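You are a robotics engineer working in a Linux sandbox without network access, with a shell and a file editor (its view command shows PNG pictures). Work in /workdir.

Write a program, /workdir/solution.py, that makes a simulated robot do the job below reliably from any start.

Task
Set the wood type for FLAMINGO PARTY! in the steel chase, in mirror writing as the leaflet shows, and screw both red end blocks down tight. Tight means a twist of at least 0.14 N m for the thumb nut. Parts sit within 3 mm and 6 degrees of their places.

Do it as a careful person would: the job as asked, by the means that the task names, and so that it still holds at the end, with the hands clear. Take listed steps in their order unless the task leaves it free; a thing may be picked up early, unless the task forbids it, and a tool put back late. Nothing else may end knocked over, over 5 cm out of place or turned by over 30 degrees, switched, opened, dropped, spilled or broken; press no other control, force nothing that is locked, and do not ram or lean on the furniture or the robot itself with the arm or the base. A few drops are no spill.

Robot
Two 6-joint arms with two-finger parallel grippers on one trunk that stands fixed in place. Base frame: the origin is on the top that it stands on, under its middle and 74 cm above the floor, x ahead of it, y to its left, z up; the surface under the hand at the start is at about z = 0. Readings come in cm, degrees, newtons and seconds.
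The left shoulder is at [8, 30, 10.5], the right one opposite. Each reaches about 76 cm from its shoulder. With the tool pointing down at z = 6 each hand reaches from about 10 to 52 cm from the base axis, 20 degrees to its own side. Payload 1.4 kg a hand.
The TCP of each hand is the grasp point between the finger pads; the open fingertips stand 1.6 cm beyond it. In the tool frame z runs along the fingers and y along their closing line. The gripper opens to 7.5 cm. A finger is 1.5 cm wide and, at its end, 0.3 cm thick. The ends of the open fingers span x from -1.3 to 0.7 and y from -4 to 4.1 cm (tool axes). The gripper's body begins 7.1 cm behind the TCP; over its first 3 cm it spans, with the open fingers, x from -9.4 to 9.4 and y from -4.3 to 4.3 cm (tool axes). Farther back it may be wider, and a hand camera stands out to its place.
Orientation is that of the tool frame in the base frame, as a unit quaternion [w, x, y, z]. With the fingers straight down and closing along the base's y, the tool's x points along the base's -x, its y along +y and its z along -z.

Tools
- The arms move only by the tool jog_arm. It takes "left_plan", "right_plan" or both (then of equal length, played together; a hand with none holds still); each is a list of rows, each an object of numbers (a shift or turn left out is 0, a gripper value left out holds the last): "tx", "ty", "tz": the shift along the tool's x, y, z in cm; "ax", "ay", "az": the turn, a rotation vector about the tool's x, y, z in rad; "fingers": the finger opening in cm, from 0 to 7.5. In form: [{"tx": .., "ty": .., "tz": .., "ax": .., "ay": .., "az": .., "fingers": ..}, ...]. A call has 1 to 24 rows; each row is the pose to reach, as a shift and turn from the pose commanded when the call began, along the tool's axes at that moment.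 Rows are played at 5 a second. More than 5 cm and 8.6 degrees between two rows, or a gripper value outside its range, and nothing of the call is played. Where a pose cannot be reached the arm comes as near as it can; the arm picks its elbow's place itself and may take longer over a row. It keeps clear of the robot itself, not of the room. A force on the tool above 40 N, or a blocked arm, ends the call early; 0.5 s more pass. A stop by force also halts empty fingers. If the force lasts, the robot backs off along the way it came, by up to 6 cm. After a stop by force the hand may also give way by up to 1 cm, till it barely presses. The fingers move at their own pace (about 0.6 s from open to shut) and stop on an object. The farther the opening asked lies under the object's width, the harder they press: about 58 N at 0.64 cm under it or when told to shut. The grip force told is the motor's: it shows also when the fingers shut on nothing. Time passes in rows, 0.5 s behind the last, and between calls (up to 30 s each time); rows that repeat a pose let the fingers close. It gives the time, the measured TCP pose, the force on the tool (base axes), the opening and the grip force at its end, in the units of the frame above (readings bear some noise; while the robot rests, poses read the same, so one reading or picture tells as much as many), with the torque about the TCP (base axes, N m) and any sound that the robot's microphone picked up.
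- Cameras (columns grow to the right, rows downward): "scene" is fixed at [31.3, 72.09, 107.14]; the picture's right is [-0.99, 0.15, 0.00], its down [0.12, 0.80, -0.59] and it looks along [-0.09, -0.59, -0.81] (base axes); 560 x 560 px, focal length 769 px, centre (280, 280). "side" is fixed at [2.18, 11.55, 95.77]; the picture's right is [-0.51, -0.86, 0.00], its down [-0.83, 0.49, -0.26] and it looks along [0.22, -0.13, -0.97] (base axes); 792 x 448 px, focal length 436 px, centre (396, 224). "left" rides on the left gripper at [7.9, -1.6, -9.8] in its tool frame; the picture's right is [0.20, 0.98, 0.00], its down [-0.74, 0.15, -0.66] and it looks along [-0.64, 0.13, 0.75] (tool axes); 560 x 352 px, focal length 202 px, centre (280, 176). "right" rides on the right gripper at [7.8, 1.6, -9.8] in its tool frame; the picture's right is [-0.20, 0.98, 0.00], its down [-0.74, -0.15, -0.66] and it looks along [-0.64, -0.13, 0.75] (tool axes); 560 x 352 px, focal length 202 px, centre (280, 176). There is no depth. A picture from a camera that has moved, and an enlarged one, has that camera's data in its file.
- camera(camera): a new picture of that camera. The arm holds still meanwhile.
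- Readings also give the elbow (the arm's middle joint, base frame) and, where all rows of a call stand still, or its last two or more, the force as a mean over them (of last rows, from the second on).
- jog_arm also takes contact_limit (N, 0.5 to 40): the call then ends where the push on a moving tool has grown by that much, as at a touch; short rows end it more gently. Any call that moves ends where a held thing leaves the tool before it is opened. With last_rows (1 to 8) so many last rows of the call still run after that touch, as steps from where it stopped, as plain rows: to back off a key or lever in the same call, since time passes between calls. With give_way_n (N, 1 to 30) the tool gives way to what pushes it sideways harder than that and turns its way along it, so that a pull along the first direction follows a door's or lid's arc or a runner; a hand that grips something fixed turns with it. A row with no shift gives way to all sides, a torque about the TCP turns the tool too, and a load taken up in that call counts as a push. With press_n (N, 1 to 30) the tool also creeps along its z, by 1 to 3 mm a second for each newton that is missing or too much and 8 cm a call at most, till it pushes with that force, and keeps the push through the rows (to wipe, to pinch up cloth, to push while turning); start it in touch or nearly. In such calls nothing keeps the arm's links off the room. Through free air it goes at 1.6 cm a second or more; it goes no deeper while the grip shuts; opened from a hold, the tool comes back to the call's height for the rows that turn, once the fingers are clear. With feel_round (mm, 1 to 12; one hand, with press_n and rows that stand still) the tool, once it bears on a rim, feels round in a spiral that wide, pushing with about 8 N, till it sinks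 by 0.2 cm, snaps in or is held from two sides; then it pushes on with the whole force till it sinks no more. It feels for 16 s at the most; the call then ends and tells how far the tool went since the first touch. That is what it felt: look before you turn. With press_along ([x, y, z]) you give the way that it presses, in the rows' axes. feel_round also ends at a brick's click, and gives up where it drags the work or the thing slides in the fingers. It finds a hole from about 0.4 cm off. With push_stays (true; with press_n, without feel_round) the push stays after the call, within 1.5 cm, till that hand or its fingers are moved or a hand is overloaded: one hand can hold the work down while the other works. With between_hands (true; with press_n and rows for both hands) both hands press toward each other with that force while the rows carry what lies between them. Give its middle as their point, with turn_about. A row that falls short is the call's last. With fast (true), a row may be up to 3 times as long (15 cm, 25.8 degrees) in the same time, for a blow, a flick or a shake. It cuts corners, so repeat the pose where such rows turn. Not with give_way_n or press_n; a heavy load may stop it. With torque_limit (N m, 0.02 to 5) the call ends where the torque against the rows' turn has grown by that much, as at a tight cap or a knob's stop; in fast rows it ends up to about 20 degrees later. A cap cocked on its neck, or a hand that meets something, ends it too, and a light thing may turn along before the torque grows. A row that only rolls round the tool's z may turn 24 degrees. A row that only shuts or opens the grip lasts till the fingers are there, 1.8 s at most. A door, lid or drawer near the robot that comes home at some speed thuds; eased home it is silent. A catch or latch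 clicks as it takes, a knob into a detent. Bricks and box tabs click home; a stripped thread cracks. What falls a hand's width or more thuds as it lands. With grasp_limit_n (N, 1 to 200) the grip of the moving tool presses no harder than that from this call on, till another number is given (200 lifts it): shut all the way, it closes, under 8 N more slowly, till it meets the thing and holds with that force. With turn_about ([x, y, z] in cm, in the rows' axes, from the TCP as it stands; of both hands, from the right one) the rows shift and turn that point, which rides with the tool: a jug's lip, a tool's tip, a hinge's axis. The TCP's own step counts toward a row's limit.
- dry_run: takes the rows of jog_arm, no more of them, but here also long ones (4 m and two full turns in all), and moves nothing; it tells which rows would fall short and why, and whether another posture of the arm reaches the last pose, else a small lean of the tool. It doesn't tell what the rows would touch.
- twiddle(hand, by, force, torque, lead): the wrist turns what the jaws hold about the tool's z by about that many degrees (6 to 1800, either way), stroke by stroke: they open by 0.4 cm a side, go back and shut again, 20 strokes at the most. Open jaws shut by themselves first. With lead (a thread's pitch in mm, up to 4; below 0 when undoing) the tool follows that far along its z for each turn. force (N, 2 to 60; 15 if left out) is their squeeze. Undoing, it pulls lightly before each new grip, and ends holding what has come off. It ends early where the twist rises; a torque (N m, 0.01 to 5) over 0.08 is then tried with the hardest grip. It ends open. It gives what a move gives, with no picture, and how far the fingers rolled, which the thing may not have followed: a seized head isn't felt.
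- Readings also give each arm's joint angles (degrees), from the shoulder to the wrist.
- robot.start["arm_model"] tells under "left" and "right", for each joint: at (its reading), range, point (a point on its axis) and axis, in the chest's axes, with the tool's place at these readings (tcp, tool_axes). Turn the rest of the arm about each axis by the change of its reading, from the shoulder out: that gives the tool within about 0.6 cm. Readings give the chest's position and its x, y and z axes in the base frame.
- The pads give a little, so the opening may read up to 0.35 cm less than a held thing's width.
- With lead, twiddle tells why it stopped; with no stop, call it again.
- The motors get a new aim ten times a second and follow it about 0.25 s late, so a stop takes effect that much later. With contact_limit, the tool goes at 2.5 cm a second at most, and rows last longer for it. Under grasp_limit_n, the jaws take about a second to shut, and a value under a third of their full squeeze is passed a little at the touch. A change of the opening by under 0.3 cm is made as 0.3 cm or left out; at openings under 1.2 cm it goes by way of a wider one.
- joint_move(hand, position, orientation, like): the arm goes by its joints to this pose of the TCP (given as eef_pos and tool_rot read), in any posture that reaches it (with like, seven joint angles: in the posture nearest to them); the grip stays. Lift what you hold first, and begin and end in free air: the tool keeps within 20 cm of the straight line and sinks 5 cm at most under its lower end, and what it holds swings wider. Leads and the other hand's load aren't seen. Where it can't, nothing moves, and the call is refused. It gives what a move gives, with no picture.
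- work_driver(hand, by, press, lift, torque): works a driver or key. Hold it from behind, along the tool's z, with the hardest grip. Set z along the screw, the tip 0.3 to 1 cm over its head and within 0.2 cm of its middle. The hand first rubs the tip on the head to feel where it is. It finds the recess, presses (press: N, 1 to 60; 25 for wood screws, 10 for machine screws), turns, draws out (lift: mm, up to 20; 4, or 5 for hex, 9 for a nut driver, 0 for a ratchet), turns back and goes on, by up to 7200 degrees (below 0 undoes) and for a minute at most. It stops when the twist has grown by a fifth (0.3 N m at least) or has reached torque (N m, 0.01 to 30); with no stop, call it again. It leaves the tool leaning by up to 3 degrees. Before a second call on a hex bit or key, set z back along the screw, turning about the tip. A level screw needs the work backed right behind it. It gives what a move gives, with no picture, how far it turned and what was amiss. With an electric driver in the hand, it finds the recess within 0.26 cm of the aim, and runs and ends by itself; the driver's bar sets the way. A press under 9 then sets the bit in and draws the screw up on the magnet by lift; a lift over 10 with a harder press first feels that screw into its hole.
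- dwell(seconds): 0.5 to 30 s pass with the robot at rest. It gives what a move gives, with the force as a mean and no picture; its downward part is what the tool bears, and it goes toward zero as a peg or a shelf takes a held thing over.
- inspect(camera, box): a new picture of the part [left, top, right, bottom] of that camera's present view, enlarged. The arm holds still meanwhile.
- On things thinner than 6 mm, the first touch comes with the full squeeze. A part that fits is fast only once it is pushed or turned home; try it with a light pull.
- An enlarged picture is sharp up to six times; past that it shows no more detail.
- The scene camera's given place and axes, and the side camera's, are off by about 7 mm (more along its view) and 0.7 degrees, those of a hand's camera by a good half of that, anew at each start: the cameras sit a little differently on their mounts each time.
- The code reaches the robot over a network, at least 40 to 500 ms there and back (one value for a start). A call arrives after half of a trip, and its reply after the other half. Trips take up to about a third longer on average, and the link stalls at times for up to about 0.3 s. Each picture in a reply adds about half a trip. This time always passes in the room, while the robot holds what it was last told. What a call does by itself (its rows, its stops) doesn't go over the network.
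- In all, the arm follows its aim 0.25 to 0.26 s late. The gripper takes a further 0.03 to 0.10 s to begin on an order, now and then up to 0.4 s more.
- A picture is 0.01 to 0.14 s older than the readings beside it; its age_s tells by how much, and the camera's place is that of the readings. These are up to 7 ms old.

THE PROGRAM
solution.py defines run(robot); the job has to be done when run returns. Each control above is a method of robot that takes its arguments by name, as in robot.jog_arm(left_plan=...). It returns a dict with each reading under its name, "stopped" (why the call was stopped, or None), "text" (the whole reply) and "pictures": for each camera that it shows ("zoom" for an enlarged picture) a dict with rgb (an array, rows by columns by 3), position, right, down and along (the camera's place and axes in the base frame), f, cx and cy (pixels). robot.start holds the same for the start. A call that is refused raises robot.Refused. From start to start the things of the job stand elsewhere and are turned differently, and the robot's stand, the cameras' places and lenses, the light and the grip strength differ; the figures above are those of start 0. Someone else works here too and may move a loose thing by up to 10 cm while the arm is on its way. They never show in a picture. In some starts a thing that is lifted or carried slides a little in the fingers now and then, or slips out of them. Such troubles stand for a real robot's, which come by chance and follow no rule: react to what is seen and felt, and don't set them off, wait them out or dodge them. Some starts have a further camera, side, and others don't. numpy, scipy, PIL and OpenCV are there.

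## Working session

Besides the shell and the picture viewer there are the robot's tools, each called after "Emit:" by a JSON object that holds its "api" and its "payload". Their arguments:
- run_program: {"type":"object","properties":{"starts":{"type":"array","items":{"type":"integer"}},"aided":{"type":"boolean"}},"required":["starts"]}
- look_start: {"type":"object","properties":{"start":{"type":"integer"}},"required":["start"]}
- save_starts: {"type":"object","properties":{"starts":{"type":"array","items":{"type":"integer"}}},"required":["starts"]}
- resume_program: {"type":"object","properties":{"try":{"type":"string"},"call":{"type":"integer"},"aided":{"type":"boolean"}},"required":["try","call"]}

Start 0 reads:
t: 0.0
left_eef_pos: [39.65, 29.59, 11.48]
left_tool_rot: [-0.008, 0.0, 1.0, -0.003]
left_wrist_force: [0.3, 1.0, -1.2]
left_torque: [0.02, -0.01, 0.02]
left_width: 7.51
left_finger_force: 0.1
left_joint angles: [0.5, 25.2, 0.0, 76.2, 79.5, 89.6, 0.5]
left_elbow: [19.2, 29.91, 34.39]
right_eef_pos: [39.75, -29.57, 11.94]
right_tool_rot: [-0.014, 0.0, 1.0, 0.003]
right_wrist_force: [-2.0, 0.2, 0.0]
right_torque: [0.01, 0.0, -0.02]
right_width: 7.51
right_finger_force: 0.0
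right_joint angles: [0.5, 26.2, 0.0, 73.8, 81.6, 89.7, 0.6]
right_elbow: [19.71, -29.91, 34.2]
chest position: [0.02, -0.01, 10.5]
chest axes: [[1.0, 0.0, 0.0], [0.0, 1.0, 0.0], [0.0, 0.0, 1.0]]
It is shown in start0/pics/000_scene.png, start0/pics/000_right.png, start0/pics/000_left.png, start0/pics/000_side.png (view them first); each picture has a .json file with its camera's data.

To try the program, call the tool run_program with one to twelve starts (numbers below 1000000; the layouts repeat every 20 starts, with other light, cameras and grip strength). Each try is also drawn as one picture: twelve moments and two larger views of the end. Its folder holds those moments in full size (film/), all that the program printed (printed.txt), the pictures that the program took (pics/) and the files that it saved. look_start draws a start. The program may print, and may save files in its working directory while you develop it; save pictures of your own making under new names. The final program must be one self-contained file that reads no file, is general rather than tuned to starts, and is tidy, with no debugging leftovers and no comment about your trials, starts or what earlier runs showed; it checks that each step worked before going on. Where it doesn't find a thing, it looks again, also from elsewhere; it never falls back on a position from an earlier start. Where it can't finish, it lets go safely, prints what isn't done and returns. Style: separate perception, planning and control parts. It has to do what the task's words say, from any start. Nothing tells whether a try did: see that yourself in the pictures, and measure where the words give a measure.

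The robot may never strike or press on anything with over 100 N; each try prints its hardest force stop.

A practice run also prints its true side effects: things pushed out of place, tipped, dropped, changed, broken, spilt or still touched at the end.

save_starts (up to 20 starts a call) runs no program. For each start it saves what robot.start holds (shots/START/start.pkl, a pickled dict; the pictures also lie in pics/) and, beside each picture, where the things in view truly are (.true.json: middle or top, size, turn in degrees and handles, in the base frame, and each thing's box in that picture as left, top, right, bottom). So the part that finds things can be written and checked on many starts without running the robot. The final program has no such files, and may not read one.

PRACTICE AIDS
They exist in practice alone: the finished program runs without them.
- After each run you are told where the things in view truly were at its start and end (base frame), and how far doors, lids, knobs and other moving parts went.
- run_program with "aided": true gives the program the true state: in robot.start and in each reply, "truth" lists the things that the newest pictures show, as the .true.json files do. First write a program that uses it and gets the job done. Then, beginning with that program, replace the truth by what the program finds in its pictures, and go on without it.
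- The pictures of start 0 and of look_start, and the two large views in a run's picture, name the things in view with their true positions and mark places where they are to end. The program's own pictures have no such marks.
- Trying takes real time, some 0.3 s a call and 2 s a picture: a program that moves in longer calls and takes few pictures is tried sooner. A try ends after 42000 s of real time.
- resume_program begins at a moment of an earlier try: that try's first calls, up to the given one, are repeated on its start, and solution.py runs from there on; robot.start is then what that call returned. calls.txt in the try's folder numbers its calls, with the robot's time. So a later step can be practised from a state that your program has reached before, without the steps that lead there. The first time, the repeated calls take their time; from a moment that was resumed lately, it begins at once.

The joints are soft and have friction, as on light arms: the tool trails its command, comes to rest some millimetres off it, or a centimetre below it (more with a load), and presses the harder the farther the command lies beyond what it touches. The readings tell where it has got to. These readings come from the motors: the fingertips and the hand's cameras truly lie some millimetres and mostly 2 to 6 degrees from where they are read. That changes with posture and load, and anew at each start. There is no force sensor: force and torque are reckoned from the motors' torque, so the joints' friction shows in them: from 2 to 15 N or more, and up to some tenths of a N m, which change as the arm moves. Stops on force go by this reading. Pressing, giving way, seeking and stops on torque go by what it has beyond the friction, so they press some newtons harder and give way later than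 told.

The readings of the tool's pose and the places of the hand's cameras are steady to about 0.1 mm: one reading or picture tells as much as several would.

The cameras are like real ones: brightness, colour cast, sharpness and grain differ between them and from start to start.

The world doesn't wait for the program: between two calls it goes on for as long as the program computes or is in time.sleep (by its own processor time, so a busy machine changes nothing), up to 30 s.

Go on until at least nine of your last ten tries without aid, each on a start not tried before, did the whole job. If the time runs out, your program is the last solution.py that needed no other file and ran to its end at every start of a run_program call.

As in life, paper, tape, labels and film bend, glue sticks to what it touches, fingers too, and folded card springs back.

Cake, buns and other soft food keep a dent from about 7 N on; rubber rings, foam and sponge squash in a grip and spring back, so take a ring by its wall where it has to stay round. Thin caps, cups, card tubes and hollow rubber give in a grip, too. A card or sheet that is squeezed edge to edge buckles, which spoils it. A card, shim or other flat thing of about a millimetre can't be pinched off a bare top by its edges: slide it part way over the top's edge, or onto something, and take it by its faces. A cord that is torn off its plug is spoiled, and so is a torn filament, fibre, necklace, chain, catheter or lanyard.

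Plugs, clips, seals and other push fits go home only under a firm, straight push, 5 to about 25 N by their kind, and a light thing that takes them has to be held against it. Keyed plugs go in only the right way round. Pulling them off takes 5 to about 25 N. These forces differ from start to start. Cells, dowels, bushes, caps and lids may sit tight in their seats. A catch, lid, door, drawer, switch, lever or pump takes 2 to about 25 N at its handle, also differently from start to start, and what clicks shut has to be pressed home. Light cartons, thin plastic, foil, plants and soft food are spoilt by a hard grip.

```bash
cd /workdir; ls -laR . | head -50; cat start0/pics/*.json; nproc; free -g; python3 -V; pip list 2>/dev/null | head -50
```

```text
.:
total 16
drwxr-xr-x  4 agent agent 4096 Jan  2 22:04 .
drwxr-xr-x 22 root  root  4096 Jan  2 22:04 ..
drwxr-xr-x  2 agent agent 4096 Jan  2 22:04 pics
drwxr-xr-x  3 agent agent 4096 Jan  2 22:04 start0

./pics:
total 8
drwxr-xr-x 2 agent agent 4096 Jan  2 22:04 .
drwxr-xr-x 4 agent agent 4096 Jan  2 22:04 ..

./start0:
total 12
drwxr-xr-x 3 agent agent 4096 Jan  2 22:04 .
drwxr-xr-x 4 agent agent 4096 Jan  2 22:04 ..
drwxr-xr-x 2 agent agent 4096 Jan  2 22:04 pics

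./start0/pics:
total 1504
drwxr-xr-x 2 agent agent   4096 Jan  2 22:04 .
drwxr-xr-x 3 agent agent   4096 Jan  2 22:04 ..
-rw-r--r-- 1 agent agent    195 Jan  1  1970 000_left.json
-rw-r--r-- 1 agent agent 272037 Jan  1  1970 000_left.png
-rw-r--r-- 1 agent agent    196 Jan  1  1970 000_right.json
-rw-r--r-- 1 agent agent 243530 Jan  1  1970 000_right.png
-rw-r--r-- 1 agent agent    195 Jan  1  1970 000_scene.json
-rw-r--r-- 1 agent agent 443901 Jan  1  1970 000_scene.png
-rw-r--r-- 1 agent agent    195 Jan  1  1970 000_side.json
-rw-r--r-- 1 agent agent 545345 Jan  1  1970 000_side.png
{"position": [31.91, 28.06, 21.4], "right": [-0.2016, 0.9795, -0.0017], "down": [0.7494, 0.1553, 0.6437], "along": [0.6307, 0.1285, -0.7653], "f": 202.5, "cx": 280.0, "cy": 176.0, "age_s": 0.084}{"position": [32.28, -28.07, 21.99], "right": [0.205, 0.9787, -0.0006], "down": [0.757, -0.1582, 0.6339], "along": [0.6204, -0.1304, -0.7733], "f": 202.5, "cx": 280.0, "cy": 176.0, "age_s": 0.075}{"position": [31.3, 72.09, 107.14], "right": [-0.9883, 0.1525, 0.0], "down": [0.1228, 0.7957, -0.5931], "along": [-0.0904, -0.5861, -0.8052], "f": 769.3, "cx": 280.0, "cy": 280.0, "age_s": 0.076}{"position": [2.18, 11.55, 95.77], "right": [-0.5061, -0.8625, 0.0], "down": [-0.8338, 0.4893, -0.2557], "along": [0.2205, -0.1294, -0.9668], "f": 435.5, "cx": 396.0, "cy": 224.0, "age_s": 0.069}2
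               total        used        free      shared  buff/cache   available
Mem:               3           0           3           0           0           3
Swap:              0           0           0
Python 3.13.15
```

View /workdir/start0/pics/000_scene.png

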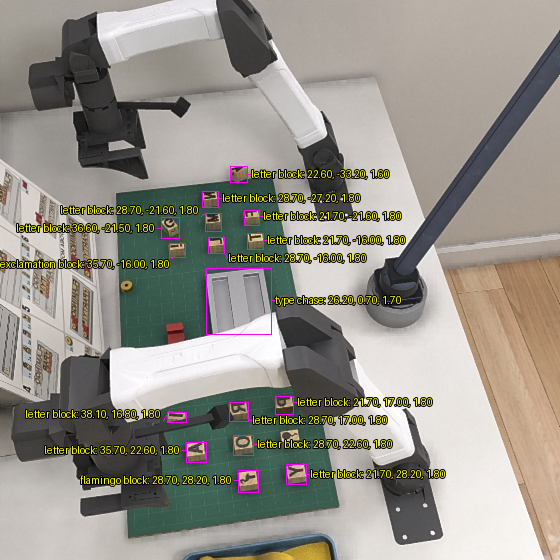

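View /workdir/start0/pics/000_right.png

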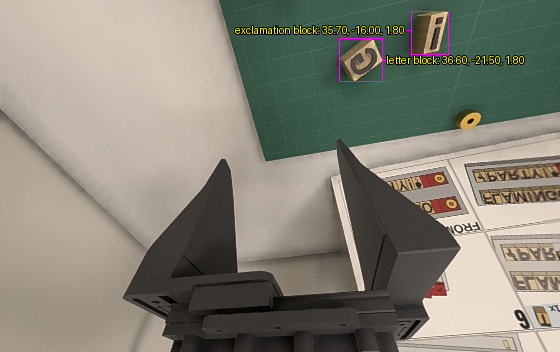

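View /workdir/start0/pics/000_left.png

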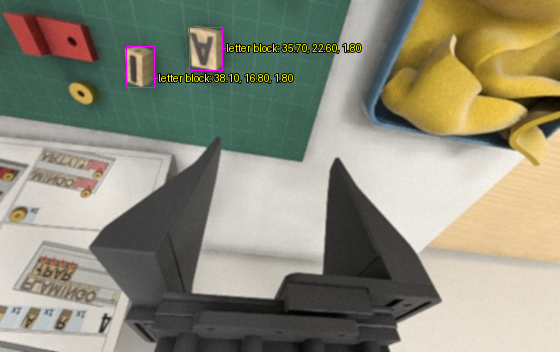

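View /workdir/start0/pics/000_side.png

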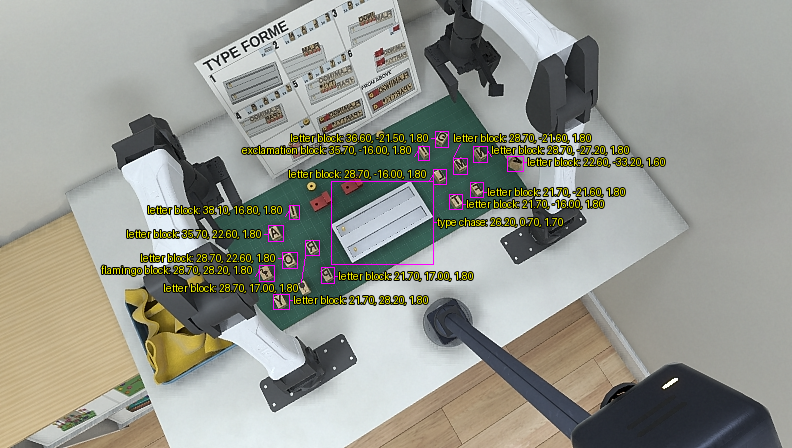

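Emit:
{"api": "save_starts", "payload": {"starts": [0,1,2,3,4,5,6,7,8,9,10,11,12,13,14,15,16,17,18,19]}}

```text
shots/0: start.pkl, pics/000_scene.true.json, pics/000_right.true.json, pics/000_left.true.json, pics/000_side.true.json
shots/1: start.pkl, pics/000_scene.true.json, pics/000_right.true.json, pics/000_left.true.json, pics/000_side.true.json
shots/2: start.pkl, pics/000_scene.true.json, pics/000_right.true.json, pics/000_left.true.json, pics/000_side.true.json
shots/3: start.pkl, pics/000_scene.true.json, pics/000_right.true.json, pics/000_left.true.json, pics/000_side.true.json
shots/4: start.pkl, pics/000_scene.true.json, pics/000_right.true.json, pics/000_left.true.json, pics/000_side.true.json
shots/5: start.pkl, pics/000_scene.true.json, pics/000_right.true.json, pics/000_left.true.json, pics/000_side.true.json
shots/6: start.pkl, pics/000_scene.true.json, pics/000_right.true.json, pics/000_left.true.json, pics/000_side.true.json
shots/7: start.pkl, pics/000_scene.true.json, pics/000_right.true.json, pics/000_left.true.json, pics/000_side.true.json
shots/8: start.pkl, pics/000_scene.true.json, pics/000_right.true.json, pics/000_left.true.json, pics/000_side.true.json
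shots/9: start.pkl, pics/000_scene.true.json, pics/000_right.true.json, pics/000_left.true.json, pics/000_side.true.json
shots/10: start.pkl, pics/000_scene.true.json, pics/000_right.true.json, pics/000_left.true.json, pics/000_side.true.json
shots/11: start.pkl, pics/000_scene.true.json, pics/000_right.true.json, pics/000_left.true.json, pics/000_side.true.json
shots/12: start.pkl, pics/000_scene.true.json, pics/000_right.true.json, pics/000_left.true.json, pics/000_side.true.json
shots/13: start.pkl, pics/000_scene.true.json, pics/000_right.true.json, pics/000_left.true.json, pics/000_side.true.json
shots/14: start.pkl, pics/000_scene.true.json, pics/000_right.true.json, pics/000_left.true.json, pics/000_side.true.json
shots/15: start.pkl, pics/000_scene.true.json, pics/000_right.true.json, pics/000_left.true.json, pics/000_side.true.json
shots/16: start.pkl, pics/000_scene.true.json, pics/000_right.true.json, pics/000_left.true.json, pics/000_side.true.json
shots/17: start.pkl, pics/000_scene.true.json, pics/000_right.true.json, pics/000_left.true.json, pics/000_side.true.json
shots/18: start.pkl, pics/000_scene.true.json, pics/000_right.true.json, pics/000_left.true.json, pics/000_side.true.json
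shots/19: start.pkl, pics/000_scene.true.json, pics/000_right.true.json, pics/000_left.true.json, pics/000_side.true.json
```

```bash
cd /workdir; ls shots shots/0 shots/0/*; cat shots/0/pics/*side.true.json; python3 -c "
import numpy, scipy, cv2, PIL; print(numpy.__version__, scipy.__version__, cv2.__version__, PIL.__version__)"; python3 -m pip list 2>/dev/null; fc-list | head
```

```text
shots/0/start.pkl

shots:
0
1
10
11
12
13
14
15
16
17
18
19
2
3
4
5
6
7
8
9

shots/0:
pics
start.pkl

shots/0/pics:
000_left.json
000_left.png
000_left.true.json
000_right.json
000_right.png
000_right.true.json
000_scene.json
000_scene.png
000_scene.true.json
000_side.json
000_side.png
000_side.true.json
{"time_s": 0.0, "things": [{"name": "type chase", "centre": [26.2, 0.7, 1.7], "size": [20.8, 10.0, 2.2], "yaw": -90.0, "tilt": 0, "foot_top_z": [0.6, 2.9], "box": [331, 181, 433, 264]}, {"name": "letter block", "centre": [21.7, -21.6, 1.8], "size": [1.6, 2.6, 2.3], "yaw": -90.0, "tilt": 0, "foot_top_z": [0.6, 2.9], "box": [470, 182, 483, 197]}, {"name": "letter block", "centre": [28.7, -16.0, 1.8], "size": [1.6, 2.6, 2.3], "yaw": -90.0, "tilt": 0, "foot_top_z": [0.6, 2.9], "box": [433, 169, 446, 184]}, {"name": "letter block", "centre": [35.7, 22.6, 1.8], "size": [2.0, 2.6, 2.3], "yaw": -90.0, "tilt": 0, "foot_top_z": [0.6, 2.9], "box": [268, 225, 283, 241]}, {"name": "letter block", "centre": [28.7, -21.6, 1.8], "size": [2.1, 2.6, 2.3], "yaw": -90.0, "tilt": 0, "foot_top_z": [0.6, 2.9], "box": [453, 158, 467, 174]}, {"name": "letter block", "centre": [38.1, 16.8, 1.8], "size": [1.2, 2.6, 2.3], "yaw": 78.0, "tilt": 0, "foot_top_z": [0.6, 2.9], "box": [289, 205, 299, 219]}, {"name": "letter block", "centre": [28.7, -27.2, 1.8], "size": [1.8, 2.6, 2.3], "yaw": -90.0, "tilt": 0, "foot_top_z":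 [0.6, 2.9], "box": [473, 146, 487, 162]}, {"name": "letter block", "centre": [36.6, -21.5, 1.8], "size": [2.0, 2.6, 2.3], "yaw": 28.0, "tilt": 0, "foot_top_z": [0.6, 2.9], "box": [435, 131, 448, 147]}, {"name": "letter block", "centre": [28.7, 22.6, 1.8], "size": [2.0, 2.6, 2.3], "yaw": -90.0, "tilt": 0, "foot_top_z": [0.6, 2.9], "box": [282, 252, 297, 268]}, {"name": "flamingo block", "centre": [28.7, 28.2, 1.8], "size": [2.0, 2.6, 2.3], "yaw": -90.0, "tilt": 0, "foot_top_z": [0.6, 2.9], "box": [259, 265, 274, 281]}, {"name": "letter block", "centre": [21.7, 17.0, 1.8], "size": [1.7, 2.6, 2.3], "yaw": -90.0, "tilt": 0, "foot_top_z": [0.6, 2.9], "box": [321, 267, 334, 283]}, {"name": "letter block", "centre": [22.6, -33.2, 1.6], "size": [2.0, 2.6, 2.3], "yaw": 127.0, "tilt": 20, "foot_top_z": [0.0, 3.2], "box": [507, 156, 523, 171]}, {"name": "letter block", "centre": [28.7, 17.0, 1.8], "size": [1.9, 2.6, 2.3], "yaw": -90.0, "tilt": 0, "foot_top_z": [0.6, 2.9], "box": [305, 240, 319, 255]}, {"name": "letter block", "centre": [21.7, -16.0, 1.8], "size": [1.8, 2.6, 2.3], "yaw": -90.0, "tilt": 0, "foot_top_z": [0.6, 2.9], "box": [449, 194, 462, 209]}, {"name": "letter block", "centre": [21.7, 28.2, 1.8], "size": [1.9, 2.6, 2.3], "yaw": -90.0, "tilt": 0, "foot_top_z": [0.6, 2.9], "box": [273, 294, 289, 309]}, {"name": "exclamation block", "centre": [35.7, -16.0, 1.8], "size": [1.2, 2.6, 2.3], "yaw": -90.0, "tilt": 0, "foot_top_z": [0.6, 2.9], "box": [418, 146, 429, 160]}]}2.3.5 1.16.1 4.12.0 12.3.0bash: fc-list: command not found
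```

```bash
cd /workdir; cat > show_true.py <<'E'
import json,sys,glob,pickle
for s in range(20):
    seen={}
    for f in glob.glob(f'shots/{s}/pics/*.true.json'):
        for t in json.load(open(f))['things']:
            seen[(t['name'],tuple(t['centre']))]=t
    print('---',s,len(seen))
    for k,t in sorted(seen.items()):
        if s<3 or t['name'] not in ('letter block','flamingo block','exclamation block') or abs(t['yaw']+90)>1 or t['tilt']:
            print('  ',{a:b for a,b in t.items() if a!='box'})
d=pickle.load(open('shots/0/start.pkl','rb'))
for k,v in d.items():
    if k!='pictures': print(k,repr(v))
E
python3 show_true.py
```

```text
--- 0 16
   {'name': 'exclamation block', 'centre': [35.7, -16.0, 1.8], 'size': [1.2, 2.6, 2.3], 'yaw': -90.0, 'tilt': 0, 'foot_top_z': [0.6, 2.9]}
   {'name': 'flamingo block', 'centre': [28.7, 28.2, 1.8], 'size': [2.0, 2.6, 2.3], 'yaw': -90.0, 'tilt': 0, 'foot_top_z': [0.6, 2.9]}
   {'name': 'letter block', 'centre': [21.7, -21.6, 1.8], 'size': [1.6, 2.6, 2.3], 'yaw': -90.0, 'tilt': 0, 'foot_top_z': [0.6, 2.9]}
   {'name': 'letter block', 'centre': [21.7, -16.0, 1.8], 'size': [1.8, 2.6, 2.3], 'yaw': -90.0, 'tilt': 0, 'foot_top_z': [0.6, 2.9]}
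   {'name': 'letter block', 'centre': [21.7, 17.0, 1.8], 'size': [1.7, 2.6, 2.3], 'yaw': -90.0, 'tilt': 0, 'foot_top_z': [0.6, 2.9]}
   {'name': 'letter block', 'centre': [21.7, 28.2, 1.8], 'size': [1.9, 2.6, 2.3], 'yaw': -90.0, 'tilt': 0, 'foot_top_z': [0.6, 2.9]}
   {'name': 'letter block', 'centre': [22.6, -33.2, 1.6], 'size': [2.0, 2.6, 2.3], 'yaw': 127.0, 'tilt': 20, 'foot_top_z': [0.0, 3.2]}
   {'name': 'letter block', 'centre': [28.7, -27.2, 1.8], 'size': [1.8, 2.6, 2.3], 'yaw': -90.0, 'tilt': 0, 'foot_top_z': [0.6, 2.9]}
   {'name': 'letter block', 'centre': [28.7, -21.6, 1.8], 'size': [2.1, 2.6, 2.3], 'yaw': -90.0, 'tilt': 0, 'foot_top_z': [0.6, 2.9]}
   {'name': 'letter block', 'centre': [28.7, -16.0, 1.8], 'size': [1.6, 2.6, 2.3], 'yaw': -90.0, 'tilt': 0, 'foot_top_z': [0.6, 2.9]}
   {'name': 'letter block', 'centre': [28.7, 17.0, 1.8], 'size': [1.9, 2.6, 2.3], 'yaw': -90.0, 'tilt': 0, 'foot_top_z': [0.6, 2.9]}
   {'name': 'letter block', 'centre': [28.7, 22.6, 1.8], 'size': [2.0, 2.6, 2.3], 'yaw': -90.0, 'tilt': 0, 'foot_top_z': [0.6, 2.9]}
   {'name': 'letter block', 'centre': [35.7, 22.6, 1.8], 'size': [2.0, 2.6, 2.3], 'yaw': -90.0, 'tilt': 0, 'foot_top_z': [0.6, 2.9]}
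   {'name': 'letter block', 'centre': [36.6, -21.5, 1.8], 'size': [2.0, 2.6, 2.3], 'yaw': 28.0, 'tilt': 0, 'foot_top_z': [0.6, 2.9]}
   {'name': 'letter block', 'centre': [38.1, 16.8, 1.8], 'size': [1.2, 2.6, 2.3], 'yaw': 78.0, 'tilt': 0, 'foot_top_z': [0.6, 2.9]}
   {'name': 'type chase', 'centre': [26.2, 0.7, 1.7], 'size': [20.8, 10.0, 2.2], 'yaw': -90.0, 'tilt': 0, 'foot_top_z': [0.6, 2.9]}
--- 1 16
   {'name': 'exclamation block', 'centre': [41.5, -16.2, 1.8], 'size': [1.2, 2.6, 2.3], 'yaw': 86.0, 'tilt': 0, 'foot_top_z': [0.6, 2.9]}
   {'name': 'flamingo block', 'centre': [33.7, 28.2, 1.8], 'size': [2.0, 2.6, 2.3], 'yaw': -90.0, 'tilt': 0, 'foot_top_z': [0.6, 2.9]}
   {'name': 'letter block', 'centre': [23.4, -33.9, 1.5], 'size': [2.0, 2.6, 2.3], 'yaw': -122.0, 'tilt': 29, 'foot_top_z': [0.0, 3.0]}
   {'name': 'letter block', 'centre': [26.7, -21.6, 1.8], 'size': [1.6, 2.6, 2.3], 'yaw': -90.0, 'tilt': 0, 'foot_top_z': [0.6, 2.9]}
   {'name': 'letter block', 'centre': [26.7, -16.0, 1.8], 'size': [1.8, 2.6, 2.3], 'yaw': -90.0, 'tilt': 0, 'foot_top_z': [0.6, 2.9]}
   {'name': 'letter block', 'centre': [26.7, 17.0, 1.8], 'size': [1.7, 2.6, 2.3], 'yaw': -90.0, 'tilt': 0, 'foot_top_z': [0.6, 2.9]}
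   {'name': 'letter block', 'centre': [26.7, 28.2, 1.8], 'size': [1.9, 2.6, 2.3], 'yaw': -90.0, 'tilt': 0, 'foot_top_z': [0.6, 2.9]}
   {'name': 'letter block', 'centre': [33.7, -27.2, 1.8], 'size': [1.8, 2.6, 2.3], 'yaw': -90.0, 'tilt': 0, 'foot_top_z': [0.6, 2.9]}
   {'name': 'letter block', 'centre': [33.7, -21.6, 1.8], 'size': [2.1, 2.6, 2.3], 'yaw': -90.0, 'tilt': 0, 'foot_top_z': [0.6, 2.9]}
   {'name': 'letter block', 'centre': [33.7, -16.0, 1.8], 'size': [1.6, 2.6, 2.3], 'yaw': -90.0, 'tilt': 0, 'foot_top_z': [0.6, 2.9]}
   {'name': 'letter block', 'centre': [33.7, 17.0, 1.8], 'size': [1.9, 2.6, 2.3], 'yaw': -90.0, 'tilt': 0, 'foot_top_z': [0.6, 2.9]}
   {'name': 'letter block', 'centre': [33.7, 22.6, 1.8], 'size': [2.0, 2.6, 2.3], 'yaw': -90.0, 'tilt': 0, 'foot_top_z': [0.6, 2.9]}
   {'name': 'letter block', 'centre': [40.7, -21.6, 1.8], 'size': [2.0, 2.6, 2.3], 'yaw': -90.0, 'tilt': 0, 'foot_top_z': [0.6, 2.9]}
   {'name': 'letter block', 'centre': [40.7, 17.0, 1.8], 'size': [1.2, 2.6, 2.3], 'yaw': -90.0, 'tilt': 0, 'foot_top_z': [0.6, 2.9]}
   {'name': 'letter block', 'centre': [40.7, 22.6, 1.8], 'size': [2.0, 2.6, 2.3], 'yaw': -90.0, 'tilt': 0, 'foot_top_z': [0.6, 2.9]}
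   {'name': 'type chase', 'centre': [31.2, 0.7, 1.7], 'size': [20.8, 10.0, 2.2], 'yaw': -90.0, 'tilt': 0, 'foot_top_z': [0.6, 2.9]}
--- 2 16
   {'name': 'exclamation block', 'centre': [35.7, -16.0, 1.8], 'size': [1.2, 2.6, 2.3], 'yaw': -90.0, 'tilt': 0, 'foot_top_z': [0.6, 2.9]}
   {'name': 'flamingo block', 'centre': [28.7, 28.2, 1.8], 'size': [2.0, 2.6, 2.3], 'yaw': -90.0, 'tilt': 0, 'foot_top_z': [0.6, 2.9]}
   {'name': 'letter block', 'centre': [20.2, -28.1, 1.8], 'size': [2.0, 2.6, 2.3], 'yaw': 158.0, 'tilt': 0, 'foot_top_z': [0.6, 2.9]}
   {'name': 'letter block', 'centre': [21.7, -21.6, 1.8], 'size': [1.6, 2.6, 2.3], 'yaw': -90.0, 'tilt': 0, 'foot_top_z': [0.6, 2.9]}
   {'name': 'letter block', 'centre': [21.7, -16.0, 1.8], 'size': [1.8, 2.6, 2.3], 'yaw': -90.0, 'tilt': 0, 'foot_top_z': [0.6, 2.9]}
   {'name': 'letter block', 'centre': [21.7, 17.0, 1.8], 'size': [1.7, 2.6, 2.3], 'yaw': -90.0, 'tilt': 0, 'foot_top_z': [0.6, 2.9]}
   {'name': 'letter block', 'centre': [21.7, 28.2, 1.8], 'size': [1.9, 2.6, 2.3], 'yaw': -90.0, 'tilt': 0, 'foot_top_z': [0.6, 2.9]}
   {'name': 'letter block', 'centre': [28.7, -27.2, 1.8], 'size': [1.8, 2.6, 2.3], 'yaw': -90.0, 'tilt': 0, 'foot_top_z': [0.6, 2.9]}
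   {'name': 'letter block', 'centre': [28.7, -21.6, 1.8], 'size': [2.1, 2.6, 2.3], 'yaw': -90.0, 'tilt': 0, 'foot_top_z': [0.6, 2.9]}
   {'name': 'letter block', 'centre': [28.7, -16.0, 1.8], 'size': [1.6, 2.6, 2.3], 'yaw': -90.0, 'tilt': 0, 'foot_top_z': [0.6, 2.9]}
   {'name': 'letter block', 'centre': [28.7, 17.0, 1.8], 'size': [1.9, 2.6, 2.3], 'yaw': -90.0, 'tilt': 0, 'foot_top_z': [0.6, 2.9]}
   {'name': 'letter block', 'centre': [28.7, 22.6, 1.8], 'size': [2.0, 2.6, 2.3], 'yaw': -90.0, 'tilt': 0, 'foot_top_z': [0.6, 2.9]}
   {'name': 'letter block', 'centre': [35.7, -21.6, 1.8], 'size': [2.0, 2.6, 2.3], 'yaw': -90.0, 'tilt': 0, 'foot_top_z': [0.6, 2.9]}
   {'name': 'letter block', 'centre': [35.7, 22.6, 1.8], 'size': [2.0, 2.6, 2.3], 'yaw': -90.0, 'tilt': 0, 'foot_top_z': [0.6, 2.9]}
   {'name': 'letter block', 'centre': [43.9, 9.0, 1.8], 'size': [1.2, 2.6, 2.3], 'yaw': -99.0, 'tilt': 0, 'foot_top_z': [0.6, 2.9]}
   {'name': 'type chase', 'centre': [26.2, 0.7, 1.7], 'size': [20.8, 10.0, 2.2], 'yaw': -90.0, 'tilt': 0, 'foot_top_z': [0.6, 2.9]}
--- 3 16
   {'name': 'letter block', 'centre': [22.6, -27.0, 1.8], 'size': [2.0, 2.6, 2.3], 'yaw': 45.0, 'tilt': 0, 'foot_top_z': [0.6, 2.9]}
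   {'name': 'letter block', 'centre': [36.3, -28.4, 1.8], 'size': [1.8, 2.6, 2.3], 'yaw': -163.0, 'tilt': 0, 'foot_top_z': [0.6, 2.9]}
   {'name': 'letter block', 'centre': [47.9, 10.0, 1.8], 'size': [1.2, 2.6, 2.3], 'yaw': 25.0, 'tilt': 0, 'foot_top_z': [0.6, 2.9]}
   {'name': 'type chase', 'centre': [31.2, 0.7, 1.7], 'size': [20.8, 10.0, 2.2], 'yaw': -90.0, 'tilt': 0, 'foot_top_z': [0.6, 2.9]}
--- 4 16
   {'name': 'letter block', 'centre': [12.6, -36.8, 1.2], 'size': [2.0, 2.6, 2.3], 'yaw': 124.0, 'tilt': 0, 'foot_top_z': [0.0, 2.3]}
   {'name': 'type chase', 'centre': [26.8, -4.4, 1.7], 'size': [20.8, 10.0, 2.2], 'yaw': -90.0, 'tilt': 0, 'foot_top_z': [0.6, 2.9]}
--- 5 16
   {'name': 'letter block', 'centre': [17.9, -32.9, 1.2], 'size': [2.0, 2.6, 2.3], 'yaw': -7.0, 'tilt': 0, 'foot_top_z': [0.0, 2.3]}
   {'name': 'type chase', 'centre': [31.2, -4.3, 1.7], 'size': [20.8, 10.0, 2.2], 'yaw': -90.0, 'tilt': 0, 'foot_top_z': [0.6, 2.9]}
--- 6 16
   {'name': 'letter block', 'centre': [25.9, -38.8, 1.5], 'size': [2.0, 2.6, 2.3], 'yaw': 174.0, 'tilt': 16, 'foot_top_z': [0.0, 2.9]}
   {'name': 'letter block', 'centre': [33.3, -19.9, 1.8], 'size': [1.6, 2.6, 2.3], 'yaw': -99.0, 'tilt': 0, 'foot_top_z': [0.6, 2.9]}
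   {'name': 'letter block', 'centre': [48.0, 6.3, 1.8], 'size': [1.2, 2.6, 2.3], 'yaw': 163.0, 'tilt': 0, 'foot_top_z': [0.6, 2.9]}
   {'name': 'type chase', 'centre': [31.2, -4.3, 1.7], 'size': [20.8, 10.0, 2.2], 'yaw': -90.0, 'tilt': 0, 'foot_top_z': [0.6, 2.9]}
--- 7 16
   {'name': 'letter block', 'centre': [18.1, -42.6, 1.2], 'size': [2.0, 2.6, 2.3], 'yaw': 28.0, 'tilt': 0, 'foot_top_z': [0.0, 2.3]}
   {'name': 'letter block', 'centre': [26.2, -30.0, 1.8], 'size': [1.6, 2.6, 2.3], 'yaw': 20.0, 'tilt': 0, 'foot_top_z': [0.6, 2.9]}
   {'name': 'type chase', 'centre': [31.9, -9.1, 1.7], 'size': [20.8, 10.0, 2.2], 'yaw': -90.0, 'tilt': 0, 'foot_top_z': [0.6, 2.9]}
--- 8 16
   {'name': 'letter block', 'centre': [19.9, -35.6, 1.4], 'size': [2.0, 2.6, 2.3], 'yaw': -90.0, 'tilt': 15, 'foot_top_z': [0.0, 2.9]}
   {'name': 'type chase', 'centre': [31.2, -4.3, 1.7], 'size': [20.8, 10.0, 2.2], 'yaw': -90.0, 'tilt': 0, 'foot_top_z': [0.6, 2.9]}
--- 9 16
   {'name': 'letter block', 'centre': [16.7, -33.9, 1.2], 'size': [2.0, 2.6, 2.3], 'yaw': -78.0, 'tilt': 0, 'foot_top_z': [0.0, 2.3]}
   {'name': 'type chase', 'centre': [31.2, -4.3, 1.7], 'size': [20.8, 10.0, 2.2], 'yaw': -90.0, 'tilt': 0, 'foot_top_z': [0.6, 2.9]}
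--- 10 16
   {'name': 'letter block', 'centre': [25.8, -34.9, 1.8], 'size': [2.0, 2.6, 2.3], 'yaw': 9.0, 'tilt': 0, 'foot_top_z': [0.6, 2.9]}
   {'name': 'letter block', 'centre': [32.2, -26.3, 1.8], 'size': [2.1, 2.6, 2.3], 'yaw': 101.0, 'tilt': 0, 'foot_top_z': [0.6, 2.9]}
   {'name': 'letter block', 'centre': [48.4, 5.1, 1.8], 'size': [1.2, 2.6, 2.3], 'yaw': 26.0, 'tilt': 0, 'foot_top_z': [0.6, 2.9]}
   {'name': 'type chase', 'centre': [31.6, -4.5, 1.7], 'size': [20.8, 10.0, 2.2], 'yaw': -89.0, 'tilt': 0, 'foot_top_z': [0.6, 2.9]}
--- 11 16
   {'name': 'exclamation block', 'centre': [34.4, -11.0, 1.8], 'size': [1.2, 2.6, 2.3], 'yaw': -93.0, 'tilt': 0, 'foot_top_z': [0.6, 2.9]}
   {'name': 'flamingo block', 'centre': [29.5, 33.5, 1.8], 'size': [2.0, 2.6, 2.3], 'yaw': -93.0, 'tilt': 0, 'foot_top_z': [0.6, 2.9]}
   {'name': 'letter block', 'centre': [20.2, -15.9, 1.8], 'size': [1.6, 2.6, 2.3], 'yaw': -93.0, 'tilt': 0, 'foot_top_z': [0.6, 2.9]}
   {'name': 'letter block', 'centre': [20.5, -10.3, 1.8], 'size': [1.8, 2.6, 2.3], 'yaw': -93.0, 'tilt': 0, 'foot_top_z': [0.6, 2.9]}
   {'name': 'letter block', 'centre': [21.7, -28.0, 1.5], 'size': [2.0, 2.6, 2.3], 'yaw': -8.0, 'tilt': 18, 'foot_top_z': [0.0, 3.0]}
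   {'name': 'letter block', 'centre': [22.0, 22.6, 1.8], 'size': [1.7, 2.6, 2.3], 'yaw': -93.0, 'tilt': 0, 'foot_top_z': [0.6, 2.9]}
   {'name': 'letter block', 'centre': [22.5, 33.8, 1.8], 'size': [1.9, 2.6, 2.3], 'yaw': -93.0, 'tilt': 0, 'foot_top_z': [0.6, 2.9]}
   {'name': 'letter block', 'centre': [26.9, -21.8, 1.8], 'size': [1.8, 2.6, 2.3], 'yaw': -93.0, 'tilt': 0, 'foot_top_z': [0.6, 2.9]}
   {'name': 'letter block', 'centre': [27.2, -16.2, 1.8], 'size': [2.1, 2.6, 2.3], 'yaw': -93.0, 'tilt': 0, 'foot_top_z': [0.6, 2.9]}
   {'name': 'letter block', 'centre': [27.4, -10.6, 1.8], 'size': [1.6, 2.6, 2.3], 'yaw': -93.0, 'tilt': 0, 'foot_top_z': [0.6, 2.9]}
   {'name': 'letter block', 'centre': [29.0, 22.3, 1.8], 'size': [1.9, 2.6, 2.3], 'yaw': -93.0, 'tilt': 0, 'foot_top_z': [0.6, 2.9]}
   {'name': 'letter block', 'centre': [29.3, 27.9, 1.8], 'size': [2.0, 2.6, 2.3], 'yaw': -93.0, 'tilt': 0, 'foot_top_z': [0.6, 2.9]}
   {'name': 'letter block', 'centre': [34.2, -16.6, 1.8], 'size': [2.0, 2.6, 2.3], 'yaw': -93.0, 'tilt': 0, 'foot_top_z': [0.6, 2.9]}
   {'name': 'letter block', 'centre': [36.3, 27.6, 1.8], 'size': [2.0, 2.6, 2.3], 'yaw': -93.0, 'tilt': 0, 'foot_top_z': [0.6, 2.9]}
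   {'name': 'letter block', 'centre': [43.1, 14.9, 1.8], 'size': [1.2, 2.6, 2.3], 'yaw': 117.0, 'tilt': 0, 'foot_top_z': [0.6, 2.9]}
   {'name': 'type chase', 'centre': [25.7, 6.1, 1.7], 'size': [20.8, 10.0, 2.2], 'yaw': -93.0, 'tilt': 0, 'foot_top_z': [0.6, 2.9]}
--- 12 16
   {'name': 'letter block', 'centre': [27.7, -35.3, 1.8], 'size': [2.0, 2.6, 2.3], 'yaw': -128.0, 'tilt': 0, 'foot_top_z': [0.6, 2.9]}
   {'name': 'letter block', 'centre': [49.3, 4.7, 1.8], 'size': [1.2, 2.6, 2.3], 'yaw': 153.0, 'tilt': 0, 'foot_top_z': [0.6, 2.9]}
   {'name': 'type chase', 'centre': [30.8, -4.3, 1.7], 'size': [20.8, 10.0, 2.2], 'yaw': -91.0, 'tilt': 0, 'foot_top_z': [0.6, 2.9]}
--- 13 16
   {'name': 'exclamation block', 'centre': [38.2, -24.8, 1.8], 'size': [1.2, 2.6, 2.3], 'yaw': -152.0, 'tilt': 0, 'foot_top_z': [0.6, 2.9]}
   {'name': 'letter block', 'centre': [18.0, -48.6, 1.2], 'size': [2.0, 2.6, 2.3], 'yaw': -4.0, 'tilt': 0, 'foot_top_z': [0.0, 2.3]}
   {'name': 'letter block', 'centre': [43.0, 1.8, 1.8], 'size': [1.2, 2.6, 2.3], 'yaw': 36.0, 'tilt': 0, 'foot_top_z': [0.6, 2.9]}
   {'name': 'type chase', 'centre': [26.2, -9.3, 1.7], 'size': [20.8, 10.0, 2.2], 'yaw': -90.0, 'tilt': 0, 'foot_top_z': [0.6, 2.9]}
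--- 14 16
   {'name': 'letter block', 'centre': [16.1, -35.2, 1.2], 'size': [2.0, 2.6, 2.3], 'yaw': -74.0, 'tilt': 0, 'foot_top_z': [0.0, 2.3]}
   {'name': 'letter block', 'centre': [47.7, 7.5, 1.8], 'size': [1.2, 2.6, 2.3], 'yaw': 97.0, 'tilt': 0, 'foot_top_z': [0.6, 2.9]}
   {'name': 'type chase', 'centre': [31.2, -4.3, 1.7], 'size': [20.8, 10.0, 2.2], 'yaw': -90.0, 'tilt': 0, 'foot_top_z': [0.6, 2.9]}
--- 15 16
   {'name': 'letter block', 'centre': [17.4, -43.5, 1.5], 'size': [2.0, 2.6, 2.3], 'yaw': 149.0, 'tilt': 15, 'foot_top_z': [0.0, 3.1]}
   {'name': 'letter block', 'centre': [25.9, -30.8, 1.8], 'size': [2.1, 2.6, 2.3], 'yaw': 178.0, 'tilt': 0, 'foot_top_z': [0.6, 2.9]}
   {'name': 'type chase', 'centre': [26.2, -9.3, 1.7], 'size': [20.8, 10.0, 2.2], 'yaw': -90.0, 'tilt': 0, 'foot_top_z': [0.6, 2.9]}
--- 16 16
   {'name': 'letter block', 'centre': [16.0, -40.7, 1.2], 'size': [2.0, 2.6, 2.3], 'yaw': -174.0, 'tilt': 0, 'foot_top_z': [0.0, 2.3]}
   {'name': 'letter block', 'centre': [31.8, -26.3, 1.8], 'size': [2.1, 2.6, 2.3], 'yaw': -149.0, 'tilt': 0, 'foot_top_z': [0.6, 2.9]}
   {'name': 'type chase', 'centre': [31.2, -4.3, 1.7], 'size': [20.8, 10.0, 2.2], 'yaw': -90.0, 'tilt': 0, 'foot_top_z': [0.6, 2.9]}
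--- 17 16
   {'name': 'letter block', 'centre': [23.7, -31.2, 1.8], 'size': [2.0, 2.6, 2.3], 'yaw': -125.0, 'tilt': 0, 'foot_top_z': [0.6, 2.9]}
   {'name': 'letter block', 'centre': [42.6, 12.2, 1.8], 'size': [1.2, 2.6, 2.3], 'yaw': 50.0, 'tilt': 0, 'foot_top_z': [0.6, 2.9]}
   {'name': 'type chase', 'centre': [31.2, -4.3, 1.7], 'size': [20.8, 10.0, 2.2], 'yaw': -90.0, 'tilt': 0, 'foot_top_z': [0.6, 2.9]}
--- 18 16
   {'name': 'letter block', 'centre': [11.9, -43.3, 1.2], 'size': [2.0, 2.6, 2.3], 'yaw': 177.0, 'tilt': 0, 'foot_top_z': [0.0, 2.3]}
   {'name': 'letter block', 'centre': [31.2, -36.6, 1.8], 'size': [2.1, 2.6, 2.3], 'yaw': -132.0, 'tilt': 0, 'foot_top_z': [0.6, 2.9]}
   {'name': 'letter block', 'centre': [43.4, 1.4, 1.8], 'size': [1.2, 2.6, 2.3], 'yaw': -58.0, 'tilt': 0, 'foot_top_z': [0.6, 2.9]}
   {'name': 'type chase', 'centre': [31.2, -14.3, 1.7], 'size': [20.8, 10.0, 2.2], 'yaw': -90.0, 'tilt': 0, 'foot_top_z': [0.6, 2.9]}
--- 19 16
   {'name': 'letter block', 'centre': [27.0, -27.8, 1.8], 'size': [2.0, 2.6, 2.3], 'yaw': 117.0, 'tilt': 0, 'foot_top_z': [0.6, 2.9]}
   {'name': 'letter block', 'centre': [46.3, 16.9, 1.8], 'size': [1.2, 2.6, 2.3], 'yaw': 165.0, 'tilt': 0, 'foot_top_z': [0.6, 2.9]}
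   {'name': 'type chase', 'centre': [31.3, 5.4, 1.7], 'size': [20.8, 10.0, 2.2], 'yaw': -89.0, 'tilt': 0, 'foot_top_z': [0.6, 2.9]}
stopped None
text 't: 0.0\nleft_eef_pos: [39.65, 29.59, 11.48]\nleft_tool_rot: [-0.008, 0.0, 1.0, -0.003]\nleft_wrist_force: [0.3, 1.0, -1.2]\nleft_torque: [0.02, -0.01, 0.02]\nleft_width: 7.51\nleft_finger_force: 0.1\nleft_joint angles: [0.5, 25.2, 0.0, 76.2, 79.5, 89.6, 0.5]\nleft_elbow: [19.2, 29.91, 34.39]\nright_eef_pos: [39.75, -29.57, 11.94]\nright_tool_rot: [-0.014, 0.0, 1.0, 0.003]\nright_wrist_force: [-2.0, 0.2, 0.0]\nright_torque: [0.01, 0.0, -0.02]\nright_width: 7.51\nright_finger_force: 0.0\nright_joint angles: [0.5, 26.2, 0.0, 73.8, 81.6, 89.7, 0.6]\nright_elbow: [19.71, -29.91, 34.2]\nchest position: [0.02, -0.01, 10.5]\nchest axes: [[1.0, 0.0, 0.0], [0.0, 1.0, 0.0], [0.0, 0.0, 1.0]]'
t 0.0
left_eef_pos [39.65, 29.59, 11.48]
left_tool_rot [-0.008, 0.0, 1.0, -0.003]
left_wrist_force [0.3, 1.0, -1.2]
left_torque [0.02, -0.01, 0.02]
left_width 7.51
left_finger_force 0.1
left_joint angles [0.5, 25.2, 0.0, 76.2, 79.5, 89.6, 0.5]
left_elbow [19.2, 29.91, 34.39]
right_eef_pos [39.75, -29.57, 11.94]
right_tool_rot [-0.014, 0.0, 1.0, 0.003]
right_wrist_force [-2.0, 0.2, 0.0]
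right_torque [0.01, 0.0, -0.02]
right_width 7.51
right_finger_force 0.0
right_joint angles [0.5, 26.2, 0.0, 73.8, 81.6, 89.7, 0.6]
right_elbow [19.71, -29.91, 34.2]
chest position [0.02, -0.01, 10.5]
chest axes [[1.0, 0.0, 0.0], [0.0, 1.0, 0.0], [0.0, 0.0, 1.0]]
arm_model {'left': {'at': [0.51, 25.18, 0.0, 76.24, 79.48, 89.65, 0.5], 'range': [[-148.0, 173.0], [-88.0, 118.0], [0.0, 0.0], [2.0, 175.0], [-88.0, 88.0], [2.0, 178.0], [-118.0, 118.0]], 'point': [[6.0, 30.0, -4.09], [8.0, 29.98, 0.0], [8.0, 29.98, 0.0], [19.23, 29.88, 23.89], [44.43, 29.66, 24.93], [48.27, 29.63, 17.46], [44.26, 29.64, 14.0]], 'axis': [[0.0, 0.0, -1.0], [0.0088, 1.0, 0.0], [0.0, 0.0, 0.0], [0.0088, 1.0, 0.0], [0.0088, 1.0, 0.0], [0.9998, -0.0088, -0.0157], [0.0158, 0.006, 0.9999]], 'slides': [False, False, False, False, False, False, False], 'tcp': [39.66, 29.56, 0.97], 'tool_axes': [[-0.9999, 0.0001, 0.0158], [0.0001, 1.0, -0.006], [-0.0158, -0.006, -0.9999]]}, 'right': {'at': [0.52, 26.22, 0.0, 73.76, 81.64, 89.72, 0.56], 'range': [[-148.0, 173.0], [-88.0, 118.0], [0.0, 0.0], [2.0, 175.0], [-88.0, 88.0], [2.0, 178.0], [-118.0, 118.0]], 'point': [[6.0, -30.0, -4.09], [8.0, -29.98, 0.0], [8.0, -29.98, 0.0], [19.67, -29.87, 23.69], [44.83, -29.64, 25.35], [48.57, -29.61, 17.84], [44.52, -29.63, 14.42]], 'axis': [[0.0, 0.0, 1.0], [-0.0091, 1.0, 0.0], [0.0, 0.0, 0.0], [-0.0091, 1.0, 0.0], [-0.0091, 1.0, 0.0], [-0.9996, -0.0091, 0.0283], [-0.0283, 0.0046, -0.9996]], 'slides': [False, False, False, False, False, False, False], 'tcp': [39.75, -29.57, 1.45], 'tool_axes': [[-0.9996, 0.0007, 0.0283], [0.0008, 1.0, 0.0045], [-0.0283, 0.0046, -0.9996]]}}
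```

```bash
cd /workdir; python3 -c "
from PIL import Image
im=Image.new('RGB',(560*3,560*2))
for i in range(6):
    im.paste(Image.open(f'shots/{i}/pics/000_scene.png'),(560*(i%3),560*(i//3)))
im.save('pics/m1.png')
im=Image.open('shots/0/pics/000_side.png').crop((180,0,540,330)).resize((1440,1320),Image.BICUBIC); im.save('pics/m2.png')
"
```

```text
(no output)
```

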